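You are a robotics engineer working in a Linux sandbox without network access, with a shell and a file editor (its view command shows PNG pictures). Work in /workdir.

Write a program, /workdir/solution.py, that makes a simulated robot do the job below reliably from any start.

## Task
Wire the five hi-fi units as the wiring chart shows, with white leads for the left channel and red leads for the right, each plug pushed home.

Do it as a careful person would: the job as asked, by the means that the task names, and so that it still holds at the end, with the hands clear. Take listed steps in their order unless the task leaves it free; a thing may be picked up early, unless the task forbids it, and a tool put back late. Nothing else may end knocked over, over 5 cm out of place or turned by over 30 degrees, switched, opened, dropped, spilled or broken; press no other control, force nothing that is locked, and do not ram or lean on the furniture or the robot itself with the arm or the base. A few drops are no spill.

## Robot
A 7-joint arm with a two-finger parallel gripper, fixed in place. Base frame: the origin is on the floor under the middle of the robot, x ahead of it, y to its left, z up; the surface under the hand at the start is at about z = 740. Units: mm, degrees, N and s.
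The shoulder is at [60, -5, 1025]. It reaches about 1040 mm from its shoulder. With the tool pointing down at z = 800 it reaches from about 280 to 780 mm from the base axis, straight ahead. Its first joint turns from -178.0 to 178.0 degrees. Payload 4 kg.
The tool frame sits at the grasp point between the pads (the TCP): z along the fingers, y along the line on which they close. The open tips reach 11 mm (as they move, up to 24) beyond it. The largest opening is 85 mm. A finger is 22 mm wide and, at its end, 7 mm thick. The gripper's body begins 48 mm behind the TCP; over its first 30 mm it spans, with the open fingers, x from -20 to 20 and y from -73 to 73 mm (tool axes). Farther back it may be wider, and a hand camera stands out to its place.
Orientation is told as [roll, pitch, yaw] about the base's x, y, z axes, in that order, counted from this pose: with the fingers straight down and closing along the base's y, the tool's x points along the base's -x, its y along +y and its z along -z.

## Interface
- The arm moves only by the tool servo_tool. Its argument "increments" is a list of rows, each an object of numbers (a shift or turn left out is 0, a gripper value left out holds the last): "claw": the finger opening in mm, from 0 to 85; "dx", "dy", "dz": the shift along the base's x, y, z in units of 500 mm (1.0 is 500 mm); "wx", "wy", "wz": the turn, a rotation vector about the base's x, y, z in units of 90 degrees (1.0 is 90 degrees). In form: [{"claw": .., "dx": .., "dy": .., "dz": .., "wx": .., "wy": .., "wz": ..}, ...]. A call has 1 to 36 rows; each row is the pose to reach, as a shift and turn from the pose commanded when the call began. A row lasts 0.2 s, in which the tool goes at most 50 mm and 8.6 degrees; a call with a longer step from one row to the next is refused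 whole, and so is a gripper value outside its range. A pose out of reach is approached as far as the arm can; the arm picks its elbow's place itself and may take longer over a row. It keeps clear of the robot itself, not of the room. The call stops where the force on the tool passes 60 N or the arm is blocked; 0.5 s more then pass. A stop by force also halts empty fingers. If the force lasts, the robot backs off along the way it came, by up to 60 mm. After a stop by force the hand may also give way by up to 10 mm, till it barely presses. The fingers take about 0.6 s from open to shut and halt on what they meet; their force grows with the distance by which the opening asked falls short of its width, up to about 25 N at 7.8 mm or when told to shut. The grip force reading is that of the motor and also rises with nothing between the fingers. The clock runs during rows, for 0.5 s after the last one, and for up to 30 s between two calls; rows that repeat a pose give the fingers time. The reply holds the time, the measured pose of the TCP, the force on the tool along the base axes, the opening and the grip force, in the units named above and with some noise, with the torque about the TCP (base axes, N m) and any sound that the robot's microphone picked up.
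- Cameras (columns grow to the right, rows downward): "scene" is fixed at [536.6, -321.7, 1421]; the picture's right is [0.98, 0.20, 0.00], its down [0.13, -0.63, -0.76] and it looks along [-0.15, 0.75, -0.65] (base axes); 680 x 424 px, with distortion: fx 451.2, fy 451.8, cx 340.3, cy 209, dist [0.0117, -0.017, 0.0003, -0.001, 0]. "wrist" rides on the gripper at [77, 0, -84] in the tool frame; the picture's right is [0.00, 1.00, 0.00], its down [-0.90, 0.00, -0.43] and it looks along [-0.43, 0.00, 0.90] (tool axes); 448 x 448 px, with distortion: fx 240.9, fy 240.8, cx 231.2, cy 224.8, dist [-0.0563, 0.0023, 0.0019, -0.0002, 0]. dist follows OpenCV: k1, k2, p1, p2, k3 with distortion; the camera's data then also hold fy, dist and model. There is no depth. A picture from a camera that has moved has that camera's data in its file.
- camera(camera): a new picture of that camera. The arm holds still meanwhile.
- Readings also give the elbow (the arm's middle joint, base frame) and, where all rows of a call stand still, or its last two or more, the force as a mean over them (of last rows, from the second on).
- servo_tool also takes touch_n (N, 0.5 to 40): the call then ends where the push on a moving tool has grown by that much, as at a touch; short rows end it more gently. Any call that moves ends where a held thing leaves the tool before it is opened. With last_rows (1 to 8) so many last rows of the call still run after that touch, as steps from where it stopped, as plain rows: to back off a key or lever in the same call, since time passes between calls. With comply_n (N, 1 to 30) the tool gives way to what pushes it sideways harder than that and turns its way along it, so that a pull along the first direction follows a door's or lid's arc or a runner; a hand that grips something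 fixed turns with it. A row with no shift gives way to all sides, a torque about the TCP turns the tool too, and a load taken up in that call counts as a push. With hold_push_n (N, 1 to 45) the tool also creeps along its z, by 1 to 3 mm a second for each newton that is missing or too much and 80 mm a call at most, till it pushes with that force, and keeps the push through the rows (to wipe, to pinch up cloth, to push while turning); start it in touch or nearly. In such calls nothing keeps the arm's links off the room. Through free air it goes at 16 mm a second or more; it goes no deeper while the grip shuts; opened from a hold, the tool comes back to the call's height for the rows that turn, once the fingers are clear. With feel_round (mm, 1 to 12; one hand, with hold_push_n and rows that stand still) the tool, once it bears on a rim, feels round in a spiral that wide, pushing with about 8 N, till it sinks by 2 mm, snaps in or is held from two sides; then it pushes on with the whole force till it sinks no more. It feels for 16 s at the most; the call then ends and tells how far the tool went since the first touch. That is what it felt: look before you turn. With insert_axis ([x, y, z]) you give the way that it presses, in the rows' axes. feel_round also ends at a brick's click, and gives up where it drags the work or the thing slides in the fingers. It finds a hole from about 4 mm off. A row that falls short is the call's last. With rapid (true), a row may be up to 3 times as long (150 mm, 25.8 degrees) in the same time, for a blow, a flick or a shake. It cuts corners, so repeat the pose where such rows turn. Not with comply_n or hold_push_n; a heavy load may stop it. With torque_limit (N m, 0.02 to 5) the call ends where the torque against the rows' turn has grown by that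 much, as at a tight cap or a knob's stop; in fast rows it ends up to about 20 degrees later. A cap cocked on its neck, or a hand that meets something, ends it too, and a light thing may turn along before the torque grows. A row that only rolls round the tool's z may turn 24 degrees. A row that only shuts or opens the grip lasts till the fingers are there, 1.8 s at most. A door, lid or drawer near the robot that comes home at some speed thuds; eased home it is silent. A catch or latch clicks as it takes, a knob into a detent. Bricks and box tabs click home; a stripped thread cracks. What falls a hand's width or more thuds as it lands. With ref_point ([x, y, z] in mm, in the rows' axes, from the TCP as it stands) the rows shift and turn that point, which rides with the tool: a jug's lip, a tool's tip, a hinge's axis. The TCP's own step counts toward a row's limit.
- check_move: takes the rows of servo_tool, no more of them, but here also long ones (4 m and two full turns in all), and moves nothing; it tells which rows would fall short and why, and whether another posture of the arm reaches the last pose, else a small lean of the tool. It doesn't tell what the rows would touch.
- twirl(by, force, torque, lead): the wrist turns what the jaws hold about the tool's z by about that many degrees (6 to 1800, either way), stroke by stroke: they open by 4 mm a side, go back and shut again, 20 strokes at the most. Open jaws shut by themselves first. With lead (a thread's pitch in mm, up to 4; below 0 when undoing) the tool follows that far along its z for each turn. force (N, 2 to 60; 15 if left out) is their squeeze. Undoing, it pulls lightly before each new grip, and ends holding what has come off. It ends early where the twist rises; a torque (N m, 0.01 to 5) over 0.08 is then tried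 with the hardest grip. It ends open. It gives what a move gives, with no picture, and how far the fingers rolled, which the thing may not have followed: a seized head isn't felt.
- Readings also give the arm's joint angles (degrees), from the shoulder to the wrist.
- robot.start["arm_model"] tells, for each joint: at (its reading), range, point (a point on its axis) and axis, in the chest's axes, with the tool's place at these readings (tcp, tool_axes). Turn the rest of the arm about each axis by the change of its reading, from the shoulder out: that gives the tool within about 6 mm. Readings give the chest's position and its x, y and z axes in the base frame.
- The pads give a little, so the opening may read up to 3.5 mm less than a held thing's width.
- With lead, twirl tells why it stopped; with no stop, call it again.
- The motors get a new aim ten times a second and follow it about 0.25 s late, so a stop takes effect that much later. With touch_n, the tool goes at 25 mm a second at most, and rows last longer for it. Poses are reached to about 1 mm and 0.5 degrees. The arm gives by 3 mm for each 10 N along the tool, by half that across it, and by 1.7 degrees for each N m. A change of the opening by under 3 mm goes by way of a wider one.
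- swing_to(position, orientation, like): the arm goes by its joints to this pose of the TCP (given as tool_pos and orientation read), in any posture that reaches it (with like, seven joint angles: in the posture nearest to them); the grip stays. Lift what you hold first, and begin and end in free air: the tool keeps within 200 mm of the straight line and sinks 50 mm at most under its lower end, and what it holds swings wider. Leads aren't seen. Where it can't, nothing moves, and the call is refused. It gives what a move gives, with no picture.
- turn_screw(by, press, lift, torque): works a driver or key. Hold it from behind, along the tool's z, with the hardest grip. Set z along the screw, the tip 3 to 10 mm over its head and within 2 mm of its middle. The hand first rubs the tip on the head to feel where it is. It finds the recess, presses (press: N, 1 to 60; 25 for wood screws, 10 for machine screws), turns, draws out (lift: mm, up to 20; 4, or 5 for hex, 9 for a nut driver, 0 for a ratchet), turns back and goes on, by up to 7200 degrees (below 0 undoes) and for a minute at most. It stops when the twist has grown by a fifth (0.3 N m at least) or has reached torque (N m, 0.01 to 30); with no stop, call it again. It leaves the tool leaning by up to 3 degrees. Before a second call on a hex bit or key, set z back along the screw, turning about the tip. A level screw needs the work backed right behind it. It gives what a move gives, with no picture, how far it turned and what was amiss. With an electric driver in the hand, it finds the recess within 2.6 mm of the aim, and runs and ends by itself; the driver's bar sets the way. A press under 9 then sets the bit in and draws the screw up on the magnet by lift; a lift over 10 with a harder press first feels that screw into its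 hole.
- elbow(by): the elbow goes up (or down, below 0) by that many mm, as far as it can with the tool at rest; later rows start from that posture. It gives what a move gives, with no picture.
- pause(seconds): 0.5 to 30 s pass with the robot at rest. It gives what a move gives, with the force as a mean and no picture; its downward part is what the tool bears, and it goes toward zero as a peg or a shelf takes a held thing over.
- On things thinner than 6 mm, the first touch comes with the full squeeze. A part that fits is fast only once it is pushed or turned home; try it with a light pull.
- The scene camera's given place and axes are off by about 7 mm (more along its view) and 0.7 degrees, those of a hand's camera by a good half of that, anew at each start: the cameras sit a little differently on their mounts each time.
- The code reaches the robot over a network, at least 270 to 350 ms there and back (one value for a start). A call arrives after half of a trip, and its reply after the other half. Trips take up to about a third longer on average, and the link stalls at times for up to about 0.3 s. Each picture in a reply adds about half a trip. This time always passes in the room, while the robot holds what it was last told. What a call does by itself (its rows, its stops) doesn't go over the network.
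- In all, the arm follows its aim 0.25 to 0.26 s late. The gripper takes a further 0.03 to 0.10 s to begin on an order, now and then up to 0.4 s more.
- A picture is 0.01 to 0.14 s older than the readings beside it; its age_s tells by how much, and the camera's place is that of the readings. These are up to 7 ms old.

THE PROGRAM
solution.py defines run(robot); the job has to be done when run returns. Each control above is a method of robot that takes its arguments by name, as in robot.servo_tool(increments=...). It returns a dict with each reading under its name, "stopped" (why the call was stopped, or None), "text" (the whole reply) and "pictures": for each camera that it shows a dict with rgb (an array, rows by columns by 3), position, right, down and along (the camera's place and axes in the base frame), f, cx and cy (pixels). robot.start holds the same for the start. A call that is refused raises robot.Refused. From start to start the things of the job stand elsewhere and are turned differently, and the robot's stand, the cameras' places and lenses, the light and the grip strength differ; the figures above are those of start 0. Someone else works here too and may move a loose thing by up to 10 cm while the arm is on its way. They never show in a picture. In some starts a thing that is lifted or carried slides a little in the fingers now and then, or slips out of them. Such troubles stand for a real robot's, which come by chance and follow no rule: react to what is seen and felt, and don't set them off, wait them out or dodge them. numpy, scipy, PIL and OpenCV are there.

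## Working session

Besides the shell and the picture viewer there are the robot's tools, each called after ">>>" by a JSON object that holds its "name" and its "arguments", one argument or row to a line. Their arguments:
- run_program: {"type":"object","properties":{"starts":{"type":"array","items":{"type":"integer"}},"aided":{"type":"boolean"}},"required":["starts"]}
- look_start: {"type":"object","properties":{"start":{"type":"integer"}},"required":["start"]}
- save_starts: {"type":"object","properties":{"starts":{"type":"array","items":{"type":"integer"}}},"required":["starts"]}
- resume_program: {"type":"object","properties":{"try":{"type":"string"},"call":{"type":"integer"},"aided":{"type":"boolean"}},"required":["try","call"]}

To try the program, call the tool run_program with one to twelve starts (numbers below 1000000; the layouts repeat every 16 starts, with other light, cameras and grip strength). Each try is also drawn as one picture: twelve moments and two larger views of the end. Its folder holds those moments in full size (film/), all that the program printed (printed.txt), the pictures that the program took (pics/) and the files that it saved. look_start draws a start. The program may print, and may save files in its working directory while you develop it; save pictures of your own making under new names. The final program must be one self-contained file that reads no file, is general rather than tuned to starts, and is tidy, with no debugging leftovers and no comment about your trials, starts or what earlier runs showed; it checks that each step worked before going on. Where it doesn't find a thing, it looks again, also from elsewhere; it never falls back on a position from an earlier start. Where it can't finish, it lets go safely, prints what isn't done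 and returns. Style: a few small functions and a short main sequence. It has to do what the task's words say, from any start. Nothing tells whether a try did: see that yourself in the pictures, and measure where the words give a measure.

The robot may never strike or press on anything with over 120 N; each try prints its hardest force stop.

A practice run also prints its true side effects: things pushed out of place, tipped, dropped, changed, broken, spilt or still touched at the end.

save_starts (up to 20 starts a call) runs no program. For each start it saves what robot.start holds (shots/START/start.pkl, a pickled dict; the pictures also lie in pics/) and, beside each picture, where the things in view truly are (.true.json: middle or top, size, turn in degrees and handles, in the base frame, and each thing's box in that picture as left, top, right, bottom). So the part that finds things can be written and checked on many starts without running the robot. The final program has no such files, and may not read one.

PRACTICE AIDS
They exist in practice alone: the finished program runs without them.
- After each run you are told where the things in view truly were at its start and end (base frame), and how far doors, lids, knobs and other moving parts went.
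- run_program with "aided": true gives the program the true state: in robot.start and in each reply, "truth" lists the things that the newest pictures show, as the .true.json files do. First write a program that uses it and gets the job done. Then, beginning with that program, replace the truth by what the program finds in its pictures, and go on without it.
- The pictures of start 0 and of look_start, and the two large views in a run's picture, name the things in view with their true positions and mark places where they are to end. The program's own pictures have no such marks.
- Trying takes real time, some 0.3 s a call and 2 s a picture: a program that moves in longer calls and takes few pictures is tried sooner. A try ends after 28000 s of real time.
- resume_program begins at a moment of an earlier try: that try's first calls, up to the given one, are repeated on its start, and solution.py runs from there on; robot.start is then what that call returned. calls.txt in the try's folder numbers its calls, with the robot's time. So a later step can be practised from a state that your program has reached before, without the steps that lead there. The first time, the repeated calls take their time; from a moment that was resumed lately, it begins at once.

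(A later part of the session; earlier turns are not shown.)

```bash
cd /workdir && cat src/a_base.py src/b_arm.py src/c_rack.py
```

```text
"""Wires five hi-fi units with eight jack leads, as the wiring chart shows.

Work is done in the rack frame: x points into the units' fronts (x = 0), y runs
to the left along them and z is the height over the floor. Units: mm, degrees, N.
"""
import copy
import itertools
from collections import namedtuple

import cv2
import numpy as np
from scipy import ndimage
from scipy.optimize import least_squares, linear_sum_assignment, minimize
from scipy.spatial.distance import cdist
from scipy.spatial.transform import Rotation

CHART = [(("streamer", "OUT"), ("selector", "IN 1")),
         (("tuner", "OUT"), ("selector", "IN 2")),
         (("selector", "OUT"), ("equaliser", "IN")),
         (("equaliser", "OUT"), ("booster", "IN"))]
Unit = namedtuple("Unit", "name hue ports")
UNITS = [Unit("tuner", 217, ["OUT"]), Unit("streamer", 142, ["OUT"]),
         Unit("selector", None, ["IN 1", "IN 2", "OUT"]),
         Unit("booster", 270, ["IN"]), Unit("equaliser", None, ["IN", "OUT"])]
COLOURS = ("white", "red")

TABLE = 740.0
UNIT_HEIGHT, UNIT_DEPTH, UNIT_STEP = 75.0, 90.0, 61.5
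SOCKET_HEIGHT, SOCKET_PITCH, RING_RADIUS, RING_OVER_BORE = 34.0, 30.0, 10.65, 0.7

BARREL_RADIUS, TO_TIP, TO_CABLE, CABLE_LENGTH = 7.0, 47.0, 23.0, 360.0
MAT_COLOUR = np.array([0.36, 0.39, 0.44])

AHEAD, LEFT, UP = np.eye(3)
CAMERA_ON_HAND = np.array([-77.0, 0.0, 85.0])


class Trouble(Exception):
    """A step did not work."""


# ---------------------------------------------------------------- geometry

def turn(yaw=0.0, pitch=0.0):
    """Rotation whose x axis has this heading and rises by pitch."""
    return Rotation.from_euler("yz", [-pitch, yaw], degrees=True).as_matrix()


def wrap(angle):
    return (angle + 180.0) % 360.0 - 180.0


def grid(origin, along_rows, along_columns, rows, columns):
    i, j = np.mgrid[:rows, :columns]
    return origin + i[..., None] * np.array(along_rows) + j[..., None] * np.array(along_columns)


def ramp(value, low, high):
    return np.clip((value - low) / (high - low), 0.0, 1.0)


def peaks(score, least, window):
    found = np.argwhere((score == ndimage.maximum_filter(score, window)) & (score > least))
    return sorted(map(tuple, found), key=lambda at: -score[at])


def unit(vector):
    return vector / np.linalg.norm(vector, axis=-1, keepdims=True)


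def heading(vector):
    return np.degrees(np.arctan2(vector[1], vector[0]))


Pose = namedtuple("Pose", "origin axes")
BASE = Pose(np.zeros(3), np.eye(3))


def shifted(pose, by):
    return Pose(pose.origin + by, pose.axes)


def compose(outer, inner):
    return Pose(outer.origin + outer.axes @ inner.origin, outer.axes @ inner.axes)


def inverse(pose):
    return Pose(-pose.origin @ pose.axes, pose.axes.T)


def spin(start, end):
    return Rotation.from_matrix(end.axes @ start.axes.T).as_rotvec(degrees=True)


def between(start, end, share):
    axes = Rotation.from_rotvec(share * spin(start, end), degrees=True).as_matrix() @ start.axes
    return Pose(start.origin + share * (end.origin - start.origin), axes)


class View:
    """A picture and its camera's pose in a frame, corrected for the camera's mount."""

    def __init__(self, picture, frame=BASE, mount=np.zeros(6)):
        axes = np.column_stack([picture["right"], picture["down"], picture["along"]])
        self.picture, self.layers = picture, picture["rgb"].astype(np.float32)
        self.eye = (picture["position"] + axes @ mount[:3] - frame.origin) @ frame.axes
        self.axes = frame.axes.T @ axes @ Rotation.from_rotvec(mount[3:], degrees=True).as_matrix()

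    def project(self, points):
        p = self.picture
        x, y, z = np.moveaxis((points - self.eye) @ self.axes, -1, 0)
        x, y = x / np.maximum(z, 1.0), y / np.maximum(z, 1.0)
        k1, k2, p1, p2, k3 = p.get("dist", np.zeros(5))
        r = np.minimum(x * x + y * y, 2.5)
        gain = 1 + r * (k1 + r * (k2 + r * k3))
        column = x * gain + 2 * p1 * x * y + p2 * (r + 2 * x * x)
        row = y * gain + 2 * p2 * x * y + p1 * (r + 2 * y * y)
        return np.stack([column * p["f"] + p["cx"], row * p.get("fy", p["f"]) + p["cy"]], -1)

    def shows(self, points):
        pixels = self.project(points)
        return ((pixels > 2) & (pixels < np.array(self.layers.shape[1::-1]) - 3)).all(-1)

    def sample(self, points):
        """The picture's layers at an array of points; zero outside the picture."""
        pixels = np.clip(self.project(points), -9, 4000).astype(np.float32)
        values = cv2.remap(self.layers, pixels.reshape(-1, *pixels.shape[-2:]), None, cv2.INTER_CUBIC)
        return np.maximum(values, 0).reshape(*pixels.shape[:-1], -1)


# ---------------------------------------------------------------- the arm

class Arm:
    """Moves the hand to poses in a frame. The hand's x points away from its camera, its z up the tool."""

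    def __init__(self, robot):
        self.robot, self.reading = robot, robot.start
        self.frame, self.mount = BASE, np.zeros(6)
        self.commanded = self.pose

    @property
    def pose(self):
        axes = Rotation.from_euler("xyz", self.reading["orientation"], degrees=True).as_matrix()
        return compose(inverse(self.frame), Pose(np.array(self.reading["tool_pos"]), axes))

    @property
    def aim(self):
        return compose(inverse(self.frame), self.commanded)

    @property
    def gap(self):
        return self.reading["finger_gap"]

    @property
    def force(self):
        return np.array(self.reading["contact_force"]) @ self.frame.axes

    def note(self, reading, goal):
        """Keeps track of the commanded pose, from which the rows count; tells whether the call ran to its end."""
        self.reading = reading
        trust = 1.0 if reading["stopped"] else 0.3 * (np.linalg.norm(self.force) < 3)
        self.commanded = compose(self.frame, between(goal, self.pose, trust))
        return not reading["stopped"]

    def look(self):
        return View(self.robot.camera(camera="wrist")["pictures"]["wrist"], self.frame, self.mount)

    def rows(self, poses, **extra):
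        start = self.aim
        return [dict(zip(("dx", "dy", "dz"), (self.frame.axes @ (pose.origin - start.origin) / 500).tolist()),
                     **dict(zip(("wx", "wy", "wz"), (self.frame.axes @ spin(start, pose) / 90).tolist())), **extra)
                for pose in poses]

    def move(self, *poses, step=40.0, claw=None, **options):
        """Goes through the poses on straight lines, by that step a row; tells whether it got there."""
        path, extra = [], {} if claw is None else {"claw": float(claw)}
        for start, end, size in zip((self.aim, *poses), poses, np.broadcast_to(step, len(poses))):
            count = int(max(np.linalg.norm(end.origin - start.origin) / size, np.linalg.norm(spin(start, end)) / 8))
            path += [between(start, end, share) for share in np.linspace(0, 1, count + 2)[1:]]
        parts = [path[i:i + 36] for i in range(0, len(path), 36)]
        return all(self.note(self.robot.servo_tool(increments=self.rows(part, **extra), **options), part[-1])
                   for part in parts)

    def go(self, *poses, **options):
        if not self.move(*poses, **options):
            raise Trouble("the arm was stopped on its way")

    def grip(self, opening):
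        self.move(self.aim, self.aim, claw=opening)

    def reaches(self, poses):
        return "every row is in reach" in self.robot.check_move(increments=self.rows(poses))["text"]

    def swing(self, side, flipped):
        """Changes posture high over the table: the elbow to one side and the wrist flipped over or not."""
        rest = Pose(np.array([-180.0, np.clip(self.pose.origin[1], -150, 150), TABLE + 250]), turn())
        goal = compose(self.frame, rest)
        bearing = heading(goal.origin - 60 * AHEAD)
        wrist = [150 * side, -60, 27 * side] if flipped else [-45 * side, 55, -140 * side]
        like = np.array([bearing + 35 * side, 38, 50 * side, 100, *wrist])
        like[6] = np.clip(like[6] + wrap(heading(goal.axes[:, 0]) - bearing), -160, 160)
        orientation = Rotation.from_matrix(goal.axes).as_euler("xyz", degrees=True)
        self.move(shifted(self.aim, UP * max(TABLE + 230 - self.pose.origin[2], 0)))
        try:
            self.note(self.robot.swing_to(position=goal.origin.tolist(), orientation=orientation.tolist(),
                                          like=like.tolist()), rest)
        except self.robot.Refused as why:  #DBG
            print('REFUSED', why)  #DBG
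        except self.robot.Refused:
            pass

    def travel(self, *plans, claw=None):
        """Each plan is a pose in free air and the poses to follow. Takes the empty hand to the start of the
        first plan that is in reach, changing posture if need be, and gives that plan's number."""
        for posture in (None, (-1, True), (1, True), (1, False), (-1, False)):
            if posture:
                self.swing(*posture)
            for number, plan in enumerate(plans):
                if self.reaches(plan):
                    self.go(plan[0], claw=claw)
                    return number
        raise Trouble("a pose is out of reach")


# ---------------------------------------------------------------- the units

def socket_plan():
    """Each socket's name (unit, port, colour) and about where it lies along the rack."""
    plan, y = {}, 0.0
    for box in UNITS:
        for port, colour in itertools.product(box.ports, COLOURS):
            plan[box.name, port, colour] = y
            y -= SOCKET_PITCH
        y -= UNIT_STEP - SOCKET_PITCH
    middle = min(plan.values()) / 2
    return {name: y - middle for name, y in plan.items()}


def paint(rgb, hue):
    """How much each pixel looks like strong paint of this hue, or like black for no hue."""
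    h, s, v = np.moveaxis(cv2.cvtColor(rgb / 255, cv2.COLOR_RGB2HSV), -1, 0)
    if hue is None:
        return ramp(v, 0.36, 0.24) * ramp(s, 0.5, 0.35) * (v > 0.01)
    return ramp(abs(wrap(h - hue)), 28, 16) * ramp(s, 0.33, 0.48) * ramp(v, 0.04, 0.1)


def rack_evidence(view, axes, cell=6.0):
    """For rack origins on a grid with these axes: how well the units' colours fit the view."""
    places = grid([380.0, -900.0, 0.0], [cell, 0, 0], [0, cell, 0], 80, 300) @ axes.T
    top, front, ground = (view.sample(places + UP * (TABLE + h)) for h in (UNIT_HEIGHT, 14.0, 0.0))
    total = 0.0
    for box in UNITS[:-1]:
        ys = [y for name, y in socket_plan().items() if name[0] == box.name]
        width = round((np.ptp(ys) + 40) / cell)
        for rgb, x, depth, weight in ((top, UNIT_DEPTH / 2, UNIT_DEPTH, 0.18), (front, 0, cell, 0.07),
                                      (ground, -40, 60, -0.15)):
            share = ndimage.uniform_filter(paint(rgb, box.hue), (round(depth / cell), width))
            total = total + weight * ndimage.shift(share, (-x / cell, -np.mean(ys) / cell), order=1)
    at = np.unravel_index(np.argmax(total), total.shape)
    return total[at], Pose(places[at], axes)


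def rough_rack(pictures):
    """The rack frame to within a few centimetres, or None if no picture shows the units."""
    found = [rack_evidence(View(picture), turn(yaw)) for picture in pictures for yaw in range(-120, 121, 3)]
    score, frame = max(found, key=lambda pair: pair[0])
    return frame if score > 0.36 else None


def find_rack(arm):
    """Sets the arm's frame roughly, looking round with the hand if the first pictures don't show the units."""
    frame = rough_rack(arm.robot.start["pictures"].values())
    for bearing in (0, 50, -50):
        if frame is None:
            arm.travel([Pose(turn(bearing) @ [380, 0, TABLE + 340], turn(bearing, 15))])
            frame = rough_rack([arm.look().picture, arm.robot.camera(camera="scene")["pictures"]["scene"]])
    if frame is None:
        raise Trouble("the units are not in sight")
    arm.frame = frame


def centre_ring(view, centre):
    """Fits the rim of a socket's coloured ring: its middle in space, or None if it is not round."""
    angles = np.radians(np.arange(0, 360, 7.5))
    spokes = np.column_stack([0 * angles, np.cos(angles), np.sin(angles)])
    basis = np.column_stack([np.ones_like(angles), spokes[:, 1:], np.cos(2 * angles), np.sin(2 * angles)])
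    radii = np.arange(7.5, 14.5, 0.125)
    for _ in range(3):
        rgb = view.sample(centre + spokes[:, None] * radii[:, None])
        contrast = np.median(rgb[:, 0] - rgb[:, -1], axis=0)
        level = rgb @ contrast / (np.linalg.norm(contrast) + 1e-6)
        fall = -ndimage.gaussian_filter1d(level, 3, axis=1, order=1)
        fall = np.maximum(fall - 0.5 * fall.max(1, keepdims=True), 0) + 1e-9
        rim = fall @ radii / fall.sum(1)
        shape = np.linalg.lstsq(basis, rim, rcond=None)[0]
        centre = view.eye + (centre + [0, shape[1], shape[2]] - view.eye) * RING_RADIUS / shape[0]
    return centre if np.std(basis @ shape - rim) < 0.3 and np.median(np.ptp(level, axis=1)) > 10 else None


def find_rings(view, planes):
    """(middle, colour) of the socket rings that the view shows near these planes x = const."""
    radius = np.hypot(*np.mgrid[-15:16, -15:16])
    pattern = (ramp(radius, 3.2, 4.2) - 0.75 * ramp(radius, RING_RADIUS - 0.5, RING_RADIUS + 0.5))
    guesses, rings = [], []
    for x in planes:
        face = grid([x, view.eye[1] - 250, TABLE - 15], UP, [0, 1, 0], 100, 500)
        rgb = view.sample(face)
        level = rgb[..., 0] + 1.5 * np.maximum(rgb[..., 0] - rgb[..., 1:].max(-1), 0)
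        match = cv2.matchTemplate(level, pattern.astype(np.float32), cv2.TM_CCOEFF_NORMED)
        guesses += [(match[i, j], face[i + 15, j + 15]) for i, j in peaks(match, 0.7, 11)]
    for _, guess in sorted(guesses, key=lambda pair: -pair[0]):
        if all(np.linalg.norm(view.project(guess) - view.project(ring)) > 8 for ring, _ in rings):
            centre = centre_ring(view, guess)
            if centre is not None:
                r, g, _ = view.sample(centre + np.array([[[0, 7.0, 0], [0, -7.0, 0]]]))[0].mean(0)
                rings.append((centre, "red" if r > 1.7 * g else "white"))
    return rings


def rack_from_rings(rings):
    """The rack frame that lays the plan of the sockets onto these rings."""
    points = np.array([point for point, _ in rings])
    line = least_squares(lambda k: np.polyval(k, points[:, 1]) - points[:, 0], [0, 0], loss="cauchy", f_scale=3).x
    axes = turn(-np.degrees(np.arctan(line[0])))
    along = points @ axes[:, 1]

    def misfit(shift):
        return sum(min(min(abs(y + shift - seen) for name, y in socket_plan().items() if name[2] == colour), 10)
                   for seen, (_, colour) in zip(along, rings))

    shift = min(np.arange(-150, 150.0), key=misfit)
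    return Pose(axes @ [line[1] * axes[0, 0], shift, 0], axes)


def adjust(sightings, frame):
    """From rings seen in many pictures: the rack frame, the camera's mount and the sockets."""
    plan = socket_plan()

    def unpack(v):
        rack = compose(frame, Pose(np.array([v[6], 0, 0]), turn(v[7])))
        return rack, v[:6], {name: np.array([0, y, v[8]]) for name, y in zip(plan, v[9:])}

    def misses(v):
        rack, mount, sockets = unpack(v)
        errors = [View(picture, rack, mount).project(np.array([sockets[name] for name in seen])) - list(seen.values())
                  for picture, seen in sightings if seen]
        return np.concatenate([np.ravel(np.vstack(errors)), v[:3] / 40, v[3:6] / 4])

    fit = least_squares(misses, [0.0] * 8 + [TABLE + SOCKET_HEIGHT, *plan.values()], loss="soft_l1", f_scale=0.3)
    if np.median(abs(fit.fun)) > 0.4:
        raise Trouble("the views of the sockets do not agree")
    return unpack(fit.x)


def name_rings(view, planes):
    """Where in the picture the view shows each socket."""
    return {name: view.project(point) for point, colour in find_rings(view, planes)
            for name, y in socket_plan().items()
            if name[2] == colour and abs(point[1] - y) < 13 and abs(point[0]) < 15}


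def view_sockets(arm, y, yaw, pitch):
    axes = turn(yaw, pitch)
    eye = [0, y, TABLE + SOCKET_HEIGHT] - 190 * axes @ turn(0, -69)[:, 0]
    arm.travel([Pose(eye - axes @ CAMERA_ON_HAND, axes)])
    return arm.look().picture


def measure_sockets(arm):
    """Looks along the rack from many sides; sets the arm's frame and camera mount, returns the sockets."""
    pictures = [view_sockets(arm, y, 0, 32) for y in (-210, 0, 210)]
    rings = [ring for picture in pictures for ring in find_rings(View(picture, arm.frame), range(-50, 51, 10))]
    if len(rings) < 8:
        raise Trouble("too few sockets are in sight")
    arm.frame = compose(arm.frame, rack_from_rings(rings))
    rounds = [[(150, -22, 5), (90, 22, 32), (0, 0, 0), (-90, -22, 32), (-150, 22, 5)],
              [(-260, 0, 25), (-110, 0, 25), (110, 0, 25), (260, 0, 25)]]
    for stations in rounds:
        pictures += [view_sockets(arm, *station) for station in stations]
        sightings = [(picture, name_rings(View(picture, arm.frame), (-6, 0, 6))) for picture in pictures]
        if all(any(name in seen for _, seen in sightings) for name in socket_plan()):
            arm.frame, arm.mount, sockets = adjust(sightings, arm.frame)
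            return {name: point - RING_OVER_BORE * UP for name, point in sockets.items()}
    raise Trouble("some sockets are not in sight")
```

```bash
cd /workdir && cat src/d_see.py src/e_hand.py
```

```text
# ---------------------------------------------------------------- seeing plugs and cables

Plug = namedtuple("Plug", "colour centre axis score", defaults=[0.0])
BLACK = 2


def marked(view):
    """The view with three layers: how much each pixel looks like a white lead, a red lead and black rubber."""
    mat = view.sample(grid([-280.0, -330.0, TABLE], [5, 0, 0], [0, 5, 0], 52, 132)).reshape(-1, 3)
    mat = mat[(mat[:, 2] > 55) & (mat[:, 2] > 0.9 * mat[:, 0])]
    mat = np.median(mat, axis=0) if len(mat) > 20 else 230 * MAT_COLOUR
    r, g, b = np.moveaxis(view.layers / np.minimum(mat / MAT_COLOUR, 255), -1, 0)
    marks, level = copy.copy(view), view.layers / mat
    marks.layers = np.dstack([ramp(level.min(-1), 1.15, 1.7) * ramp(b / (r + 0.01), 0.78, 0.9),
                              ramp((r - np.maximum(g, b)) / (r + 0.1), 0.1, 0.5) * ramp(r, 0.25, 0.4),
                              ramp(level.max(-1), 0.85, 0.5)]).astype(np.float32)
    return marks


def spots(alongs, asides, radius=0.0):
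    """Points on a plug's surface: along its axis from the barrel's middle, aside, and toward the eye."""
    return np.array([(u, v, np.sqrt(max(radius ** 2 - v * v, 0))) for u in alongs for v in asides])


PLUG_PARTS = [spots(np.arange(-11.5, 12, 3), (-5.5, -3, 0, 3, 5.5), BARREL_RADIUS),
              spots(np.arange(-11.5, 12, 3), (-9.5, -8.3, 8.3, 9.5)),
              spots((-20.5, -18.5, -16.5, -14.5), (-1.5, 0, 1.5), 4.0),
              spots((-26, -29), (-1, 0, 1), 2.2)]


def likeness(marks, colour, centres, axes):
    """How well plugs with these barrel centres and axes fit the view, up to 1."""
    aside = unit(np.cross(marks.eye - centres, axes))
    frames = np.stack(np.broadcast_arrays(axes, aside, np.cross(axes, aside)), -2)
    barrel, flanks, boot, cable = (marks.sample(centres[..., None, :] + part @ frames).mean(-2) for part in PLUG_PARTS)
    k = COLOURS.index(colour)
    return ((barrel[..., k] - 0.6 * flanks[..., k]) * (0.6 + 0.4 * boot[..., BLACK] - 0.4 * boot[..., k])
            * (0.5 + 0.5 * ramp(cable[..., k], 0, 0.7)))


def fit_plug(marks, colour, centre):
    """The lying plug near this place that fits the view best."""
    yaws, best = np.arange(0, 360, 12.0), None
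    for reach, swing in ((6.0, 6.0), (2.0, 4.0), (0.8, 2.0)):
        shifts = reach * grid([-1, -1, 0], [1 / 3, 0, 0], [0, 1 / 3, 0], 7, 7).reshape(-1, 1, 3)
        axes = np.array([turn(yaw)[:, 0] for yaw in yaws])
        scores = likeness(marks, colour, centre + shifts, axes)
        i, j = np.unravel_index(np.argmax(scores), scores.shape)
        centre, best = centre + shifts[i, 0], Plug(colour, centre + shifts[i, 0], axes[j], scores[i, j])
        yaws = yaws[j] + swing * np.linspace(-1.5, 1.5, 7)
    return best


def find_plugs(marks, taken=()):
    """The plugs that lie loose in the view, but for those that sit in the sockets taken."""
    places = grid([-330.0, -420.0, TABLE + BARREL_RADIUS], [1, 0, 0], [0, 1, 0], 430, 850)
    open_table = (places[..., 0] < -5) | (abs(places[..., 1]) > 315)
    near = np.linalg.norm(places - marks.eye, axis=-1) < 1.5 * (marks.eye[2] - TABLE)
    layers, plugs = marks.sample(places), []
    for k, colour in enumerate(COLOURS):
        thick = cv2.GaussianBlur(layers[..., k], (0, 0), 4.5) * open_table * near
        for at in peaks(thick, 0.5, 9):
            plug = fit_plug(marks, colour, places[at])
            sight = unit(plug.centre - marks.eye)
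            if plug.score > 0.4 and all(np.linalg.norm(np.cross(home - marks.eye, sight)) > 12 for home in taken):
                plugs.append(plug._replace(score=plug.score * np.sqrt(-sight[2])))
    return distinct(plugs)


def find_again(views, plug):
    """The plug, if the views show even a part of it about where it was; else the same with no score."""
    best = max((fit_plug(marks, plug.colour, plug.centre) for marks in views), key=lambda p: p.score)
    return best if best.score > 0.3 and best.axis @ plug.axis > 0.8 else plug._replace(score=0.0)


def seat_depth(views, colour, socket):
    """The x of the barrel that sits in this socket, or None if the views show none."""
    depths = np.arange(-40, -10, 0.5)
    scores = np.max([likeness(marks, colour, socket + np.outer(depths, AHEAD), AHEAD) for marks in views], axis=0)
    return depths[np.argmax(scores)] if scores.max() > 0.4 else None


def distinct(plugs):
    """The best of the sightings that share a barrel or a boot."""
    kept = []
    for plug in sorted(plugs, key=lambda p: -p.score):
        if all(np.linalg.norm(plug.centre - other.centre - back * (plug.axis - other.axis)) > least
               for other in kept for back, least in ((0, 11), (17, 9))):
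            kept.append(plug)
    return kept


def cable_marks(views, colour, points):
    """How much the table looks like such a cable at these points, each in the nearest view that shows it."""
    nearest = np.argmax([marks.shows(points) / np.linalg.norm(points - marks.eye, axis=-1) for marks in views], axis=0)
    return np.choose(nearest, [marks.sample(points)[..., COLOURS.index(colour)] for marks in views])


def trace_cable(views, plug, length=CABLE_LENGTH, step=5.0):
    """Points along the plug's cable: the smooth line from its boot that keeps best to the cable's colour."""
    bends = np.radians(np.arange(-20, 21, 4))
    paths = np.array([[[*(plug.centre - TO_CABLE * plug.axis)[:2], TABLE + 3]]])
    yaws, scores = np.radians([heading(-plug.axis)]), np.zeros(1)
    for _ in range(int(length / step)):
        yaws = yaws[:, None] + bends
        ends = paths[:, -1:] + step * np.stack([np.cos(yaws), np.sin(yaws), 0 * yaws], -1)
        scores = (scores[:, None] + cable_marks(views, plug.colour, ends) - 2.5 * bends ** 2).ravel()
        yaws, ends, order = yaws.ravel(), ends.reshape(-1, 3), np.argsort(-scores)
        cells = np.round(np.column_stack([ends / 1.5, yaws / 0.1])[order])
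        keep = order[np.sort(np.unique(cells, axis=0, return_index=True)[1])[:150]]
        paths = np.concatenate([paths[keep // len(bends)], ends[keep, None]], axis=1)
        yaws, scores = yaws[keep], scores[keep]
    return paths[0]


def pair_plugs(views, plugs):
    """Sorts plugs of one colour into the pairs that share a cable; where it is out of sight, neighbours pair up."""
    centres = np.array([plug.centre for plug in plugs])
    boots = centres - TO_CABLE * np.array([plug.axis for plug in plugs])
    miss = np.array([cdist(trace_cable(views, plug)[-12:], boots).min(0) for plug in plugs])
    cost = 3 * np.minimum(np.minimum(miss, miss.T), 25) + 0.3 * cdist(centres, centres)
    pairs = []
    for pair in sorted(itertools.combinations(range(len(plugs)), 2), key=lambda pair: cost[pair]):
        if not set(pair) & set(sum(pairs, ())):
            pairs.append(pair)
    return [[plugs[i] for i in pair] for pair in pairs]


PLUG_RIMS = [(spots([-22.2], (-1, 0, 1), 2.8), -1), (spots([-11.7], (-2, -1, 0, 1, 2), 4.6), 1),
             (spots([15.6], (-4.5, -3, 3, 4.5), BARREL_RADIUS), -1)]


def slid_plug(view, colour, guess, tip_x=None):
    """The pose of a held plug that may have slid along, slid up or tipped from the guess, as its rims show it.
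    The tip's x is known if it has just met a unit's front."""
    best, doubt = np.zeros(3), (4, 1, 2) if tip_x is None else (4, 3, 5)
    for reach, count in ((16.0, 33), (2.0, 17)):
        offsets = np.stack(np.meshgrid(*[np.linspace(-reach, reach, count)] * 3), -1).reshape(count, -1, 3)
        slips = best + offsets * [1, 0.5, 1.5]
        centres = guess.origin + slips[..., :2] @ guess.axes[:, ::2].T
        cos, sin = np.cos(np.radians(slips[..., 2:])), np.sin(np.radians(slips[..., 2:]))
        along, aside, up = guess.axes.T
        frames = np.stack(np.broadcast_arrays(cos * along + sin * up, aside, cos * up - sin * along), -2)
        score, steps = -1.5 * np.log1p((slips / doubt) ** 2).sum(-1), []
        for (rim, sign), weight in zip(PLUG_RIMS, (16, 16, 16 if colour == "red" else 3)):
            before, after = (view.sample(centres + np.moveaxis((rim + [u, 0, 0]) @ frames, -2, 0)).mean(0)
                             for u in (-0.7, 0.7))
            steps.append(sign * (after - before) @ [1, -(colour == "red"), 0])
            score += weight * steps[-1] / max(steps[-1].max(), 10)
        if tip_x is not None:
            score -= np.minimum((centres[..., 0] + TO_TIP * frames[..., 0, 0] - tip_x) ** 2, 25)
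        at = np.unravel_index(np.argmax(score), score.shape)
        best = slips[at]
    print('   slid', best.round(1), [int(step[at]) for step in steps])  #DBG
    return Pose(centres[at], frames[at].T) if sum(step[at] > 5 for step in steps) > 1 else guess


# ---------------------------------------------------------------- handling a plug

FINGER_REACH, FINGER_WIDTH, FINGER_THICKNESS, OPENING = 23.9, 22.0, 7.0, 23.0
HAND_OUTLINE = np.array(
    [(a * np.interp(z, [40, 48, 78, 100], [12, 20, 20, 40]), b * np.interp(z, [16, 27, 49, 69], [20, 43, 55, 65]), z)
     for z in range(-24, 100, 6) for a in (-1, 1) for b in (-1, 0, 1)]
    + [CAMERA_ON_HAND + corner for corner in itertools.product((-22, 22), repeat=3)])
RACK_HALF_WIDTH = 318.0
HOME, AT_THE_DOOR, PARKED, CARRYING_HEIGHT = -17.0, -53.0, -240.0, TABLE + 62
Landing = namedtuple("Landing", "cost along aside opening pinned")


def hand_at(point, yaw, lean, height):
    """The hand with its fingertips over this point and their lowest edge that high over the table."""
    axes = turn(yaw, lean)
    tips = [*point[:2], TABLE + height + FINGER_WIDTH / 2 * abs(axes[2, 0])]
    return Pose(tips + FINGER_REACH * axes[:, 2], axes)


def hand_for(held, centre):
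    """The hand that holds its plug's barrel at this place, pointing at the units."""
    return compose(Pose(np.array(centre, float), np.eye(3)), inverse(held))


def in_hand(hand, centre):
    """The pose in the hand of a level plug, once the fingers have shut on it."""
    held = compose(inverse(hand), Pose(centre, turn(heading(hand.axes[:, 0]))))
    return Pose(held.origin * [1, 0, 1], held.axes)


def has_room(hand):
    """Whether the hand keeps off the units and off the things that stand to the left of the mat."""
    x, y, z = (hand.origin + HAND_OUTLINE @ hand.axes.T).T
    return not np.any((x > -3) & (abs(y) < RACK_HALF_WIDTH) & (z < TABLE + UNIT_HEIGHT + 5)
                      | (y > np.interp(x, [-170, -140], [445, 398])) & (z < TABLE + 115))


def leans_for(plug):
    """The leans of the hand in which it has room to take the plug."""
    return [lean for lean in (10, 0, -5, 18, 26) if has_room(hand_at(plug.centre, heading(plug.axis), lean, 0))]


def look_closely(arm, plug, goal):
    """Looks down on a plug, in a posture that can pick it and take it to the goal; gives the view and the lean."""
    yaw, leans, plans = heading(plug.axis), leans_for(plug), []
    for lean in leans:
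        axes, grip = turn(yaw, max(lean - 10, 0)), hand_at(plug.centre, yaw, lean, 0)
        eye = plug.centre - (55 + 4 * max(lean - 10, 0)) * plug.axis + 210 * UP
        plans.append([Pose(eye - axes @ CAMERA_ON_HAND, axes), shifted(grip, 15 * plug.axis),
                      shifted(grip, -8 * plug.axis), hand_for(in_hand(grip, plug.centre), goal)])
    lean = leans[arm.travel(*plans, claw=OPENING)]
    return marked(arm.look()), lean


def distance_from(plugs, places):
    """How far each place lies outside these plugs, seen from above."""
    alongs = np.arange(-21.0, 46.0, 3.0)
    radii = np.interp(alongs, [-21, -12, -9, 12, 18], [3.5, 5, BARREL_RADIUS, BARREL_RADIUS, 3])
    gaps = [(cdist(places[..., :2].reshape(-1, 2), (p.centre + np.outer(alongs, p.axis))[:, :2]) - radii).min(1)
            for p in plugs]
    return np.min(gaps + [np.full(places[..., 0].size, 99.0)], axis=0).reshape(places.shape[:-1])


def clutter(marks, plug, places, own):
    """How much each place looks like a part of another lead. A cable of the plug's own colour does not show
    on its barrel, but is taken to lie there if it shows close before and behind it."""
    white, red, _ = np.moveaxis(ramp(marks.sample(places), 0.3, 0.7), -1, 0)
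    along = (places - plug.centre) @ plug.axis
    in_line = abs((places - plug.centre) @ np.cross(UP, plug.axis)) < 11
    on_metal, on_boot = along > 12, abs(along + 17) < 3
    if plug.colour == "red":
        same, other = red * ((own > 1.5) | (along > 18) | on_boot), white * ((own > 1.5) | ~on_metal)
    else:
        same, other = white * ((own > 1.5) | on_boot), red
    before, behind = (same[in_line & (abs(along - middle) < 12)].mean() for middle in (26, -24))
    return np.maximum.reduce([same, other, (min(before, behind) > 0.04) * (own < 0) * (abs(along) < 12)])


def plan_landing(marks, plug, lean, others, tried):
    """Where the fingertips come down astride the plug or its cable with no other lead under or between them.
    Off the barrel, they have to slide to it, which is better done from behind."""
    yaw, along = heading(plug.axis), np.arange(-90, 91)[:, None]
    places = grid(plug.centre + turn(yaw) @ [-90, -40, 0], plug.axis, turn(yaw)[:, 1], 181, 81)
    cable = cdist(places[..., :2].reshape(-1, 2), trace_cable([marks], plug, 80)[:, :2]).min(1).reshape(181, 81)
    own = np.minimum(distance_from([plug], places), cable - 3)
    solid = 1.0 * (distance_from(others, places) < 0.5)
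    foreign = np.maximum(clutter(marks, plug, places, own), solid)
    size = (int(FINGER_WIDTH) + 3, int(FINGER_THICKNESS) + 4)
    under = ndimage.uniform_filter(np.maximum(foreign, own < 0) + 3 * solid, size)
    passed = np.cumsum(ndimage.uniform_filter(solid, (size[0], 35))[:, 40:41], axis=0)
    slide = 0.002 * abs(along) + 0.1 * (along < -7) + 0.25 * (along > 2) + 0.1 * abs(passed - passed[90])
    slide = slide + sum(0.5 * np.exp(-((along - earlier) / 15) ** 2) for earlier in tried)
    slide = slide + [[0 if has_room(hand_at(place, yaw, lean, 0)) else 99] for place in places[:, 40]]
    landings = []
    for opening in (23, 19, 15, 11):
        side = int(opening + FINGER_THICKNESS) // 2
        cost = (5 * (np.roll(under, side, 1) + np.roll(under, -side, 1)) + slide
                + 8 * ndimage.uniform_filter(foreign, (size[0], opening)) + 9 * (own > opening / 2 - 5)
                + 0.004 * (23 - opening) + 0.005 * abs(np.arange(-40, 41)))[20:-30, 25:-25]
        i, j = np.unravel_index(np.argmin(cost), cost.shape)
        landings.append(Landing(cost[i, j], i - 70, j - 15, opening, foreign[100:150, 30:51].mean() > 0.02))
    print('   landing', np.round(min(landings), 2).tolist())  #DBG
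    _dbg_land(marks, places, foreign, own, min(landings)[:4])  #DBG
    return min(landings)


def land(arm, point, yaw, lean, opening, sight=UP):
    """Brings the fingertips down along a line of sight till they feel the table; gives the table's offset."""
    def at(height):
        return hand_at(point + sight * (height - BARREL_RADIUS) / sight[2], yaw, lean, height)

    arm.go(at(100), at(38), step=(40, 20), claw=opening)
    arm.move(at(7), at(-4), step=(5, 1.5), touch_n=3.5)
    offset = arm.pose.origin[2] - at(0).origin[2]
    print('   touch', round(offset, 1), (arm.pose.origin - at(offset).origin).round(1))  #DBG
    if offset > 5.5:
        raise Trouble("the fingers came down on something")
    return offset


def check_gap(arm, least=11.5, most=16.0):
    if not least < arm.gap < most:
        raise Trouble("the fingers do not hold the right thing")


def pick(arm, marks, plug, lean, landing):
    """Takes a loose plug by its barrel and draws it out from under other cables; gives its pose in the hand."""
    yaw = heading(plug.axis)
    point = plug.centre + turn(yaw) @ [landing.along, landing.aside, 0]
    floor = land(arm, point, yaw, lean, landing.opening, unit(marks.eye - point))
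    astride, at_barrel = (hand_at(plug.centre + along * plug.axis, yaw, lean, floor + 0.8)
                          for along in (landing.along, 0 if landing.along < 0 else -4))
    if not -7 <= landing.along <= 2:
        arm.move(astride, astride, astride, at_barrel, step=5, claw=OPENING - 1, touch_n=8)
    elif abs(landing.aside) > 1:
        arm.move(astride)
    arm.grip(0)
    check_gap(arm)
    held = in_hand(arm.pose, plug.centre + min(floor, 2.0) * UP)
    if landing.pinned or landing.cost > 0.05:
        back = landing.pinned * np.clip(plug.centre[0] - PARKED + 22, 0, 45)
        drawn = Pose(arm.aim.origin + 16 * UP - back * plug.axis, arm.aim.axes @ turn(0, -back / 5))
        if not arm.move(shifted(arm.aim, 4 * UP), drawn, shifted(drawn, 35 * UP), step=5, touch_n=7):
            raise Trouble("the lead is caught")
    return held


def push_home(arm, held, socket):
    """Feels the plug into the socket and pushes it to the end; tells whether it snapped in."""
    def at(depth):
        return hand_for(held, socket + depth * AHEAD)

    arm.move(at(AT_THE_DOOR), at(-41), at(HOME - 12), step=(5, 2, 5), touch_n=7)
    if "snap" not in arm.reading["text"] and compose(arm.pose, held).origin[0] > -41:
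        arm.move(at(HOME + 17), step=2, touch_n=18)
    print('   pushed', (compose(arm.pose, held).origin - socket).round(1), 'snap' in arm.reading['text'])  #DBG
    return "snap" in arm.reading["text"]


def plug_in(arm, colour, held, socket):
    """Pushes the held plug home and lets go; after each miss it looks how the plug sits and aims anew."""
    tip_x = None
    for offset in (0 * UP, 0 * UP, 3 * UP, -3 * UP, 2.5 * LEFT, -2.5 * LEFT):
        check_gap(arm)
        held = compose(inverse(arm.pose), slid_plug(arm.look(), colour, compose(arm.pose, held), tip_x))
        _dbg_hand(arm, colour, held, socket)  #DBG
        if held.axes[0, 0] < np.cos(np.radians(35)) or not has_room(hand_for(held, socket + (HOME - 4) * AHEAD)):
            raise Trouble("the plug sits badly in the fingers")
        if push_home(arm, held, socket + offset):
            arm.go(arm.aim, arm.aim, shifted(arm.aim, [-12, 0, 70]), step=20, claw=OPENING + 1)
            return
        tip_x = 0.5 if abs(compose(arm.pose, held).origin[0] + TO_TIP) < 8 else None
    raise Trouble("the plug did not go in")


def carry(arm, held, socket):
    """Takes the plug over the other leads to before its socket."""
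    lifted = shifted(arm.aim, [-6, 0, CARRYING_HEIGHT - compose(arm.aim, held).origin[2]])
    arm.go(lifted, hand_for(held, [AT_THE_DOOR - 20, socket[1], CARRYING_HEIGHT]), step=(15, 25))
    if np.linalg.norm(arm.force) > 12:
        raise Trouble("the lead is caught")


def take_hold(arm, socket, depth):
    """Grips a plug that sticks out of its socket; gives its pose in the hand."""
    held = in_hand(hand_at(np.zeros(2), 0, 10, 0), (TABLE + BARREL_RADIUS) * UP)
    grip = hand_for(held, socket + depth * AHEAD)
    arm.travel([shifted(grip, [-15, 0, 80]), grip], claw=OPENING + 1)
    arm.go(grip, step=5, touch_n=4)
    arm.grip(0)
    return held


def parking_place(plug, others):
    """Where the plug can lie beyond the wired cables' loops: about in line with its cable, and clear of the others."""
    line = plug.centre[1] + 0.3 * plug.axis[1] * (PARKED - plug.centre[0])
    places = np.array([[PARKED, y, TABLE + BARREL_RADIUS] for y in range(-320, 321, 5)])
    return places[np.argmin(abs(places[:, 1] - line) + 3 * np.maximum(30 - distance_from(others, places), 0))]


def park(arm, held, place):
    """Draws the held plug back to this place, or as far as its cable allows, and lowers it to the table."""
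    if arm.gap > 3:
        x, _, z = compose(arm.aim, held).origin
        drawn = shifted(arm.aim, [min(AT_THE_DOOR - 10 - x, 0), 0, max(TABLE + 25 - z, 0)])
        arm.move(drawn, hand_for(held, place + 18 * UP), step=5, touch_n=15)
        arm.move(shifted(arm.aim, UP * (place[2] + 1 - compose(arm.aim, held).origin[2])), step=4, touch_n=3)


def let_go(arm):
    """Opens the fingers and lifts them clear, giving way to a cable that has caught on them."""
    arm.grip(np.clip(arm.gap, OPENING + 3, 85))
    for _ in range(4):
        if arm.move(shifted(arm.aim, UP * max(TABLE + 130 - arm.aim.origin[2], 0)), step=5, touch_n=6):
            return
        pull = np.clip(arm.force * [1, 1, 0], -1, [0, 1, 0])
        arm.move(shifted(arm.aim, 25 * pull), step=10, claw=45)


def tow_options(views, plug, place):
    """(cost, hold, yaw, goal) for each hold on the plug's cable from which it can be drawn toward the place."""
    cable = trace_cable(views, plug)
    doubt = np.cumsum(1 - cable_marks(views, plug.colour, cable)) / 20
    way = unit(place - plug.centre - 35 * plug.axis)
    for i in range(4, 45):
        goal = np.clip(place + (TO_CABLE + 5 * i) * way, [-295, -330, 0], [PARKED, 300, np.inf])
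        for yaw in wrap(heading(cable[i + 2] - cable[i - 2]) + np.array([0, 180])):
            beside = cable[i] + spots(range(-12, 13, 3), (-16, -13, -10, -7, 7, 10, 13, 16)) @ turn(yaw).T
            crowd = sum(cable_marks(views, colour, beside).mean() for colour in COLOURS)
            faint = 1 - cable_marks(views, plug.colour, cable[i - 3:i + 4]).mean()
            if has_room(hand_at(cable[i], yaw, 0, 0)):
                yield 5 * crowd + faint + doubt[i] + i / 60 + abs(yaw) / 900, cable[i], yaw, goal


def tow(arm, views, plug, place, tried):
    """Draws a plug into the open by its cable."""
    options = [(cost + sum(np.linalg.norm(hold - earlier) < 20 for earlier in tried), hold, yaw, goal)
               for cost, hold, yaw, goal in tow_options(views, plug, place)]
    if not options:
        raise Trouble("there is no room to take hold of the cable")
    cost, hold, yaw, goal = min(options, key=lambda option: option[0])
    tried.append(hold)
    print('   tow', round(cost, 2), hold.round(), round(yaw), goal.round())  #DBG
    leans, end = (0, 12, -12), hand_at(goal, np.clip(yaw, -30, 30), -12, 20)
    lean = leans[arm.travel(*([hand_at(hold, yaw, lean, 130), hand_at(hold, yaw, lean, 0), end] for lean in leans),
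                            claw=16)]
    land(arm, hold, yaw, lean, 16)
    arm.grip(0)
    check_gap(arm, 1, 7)
    arm.move(hand_at(hold, yaw, lean, 20), end, step=5, touch_n=6)
    arm.move(shifted(arm.aim, -13 * UP), step=5, touch_n=3)
```

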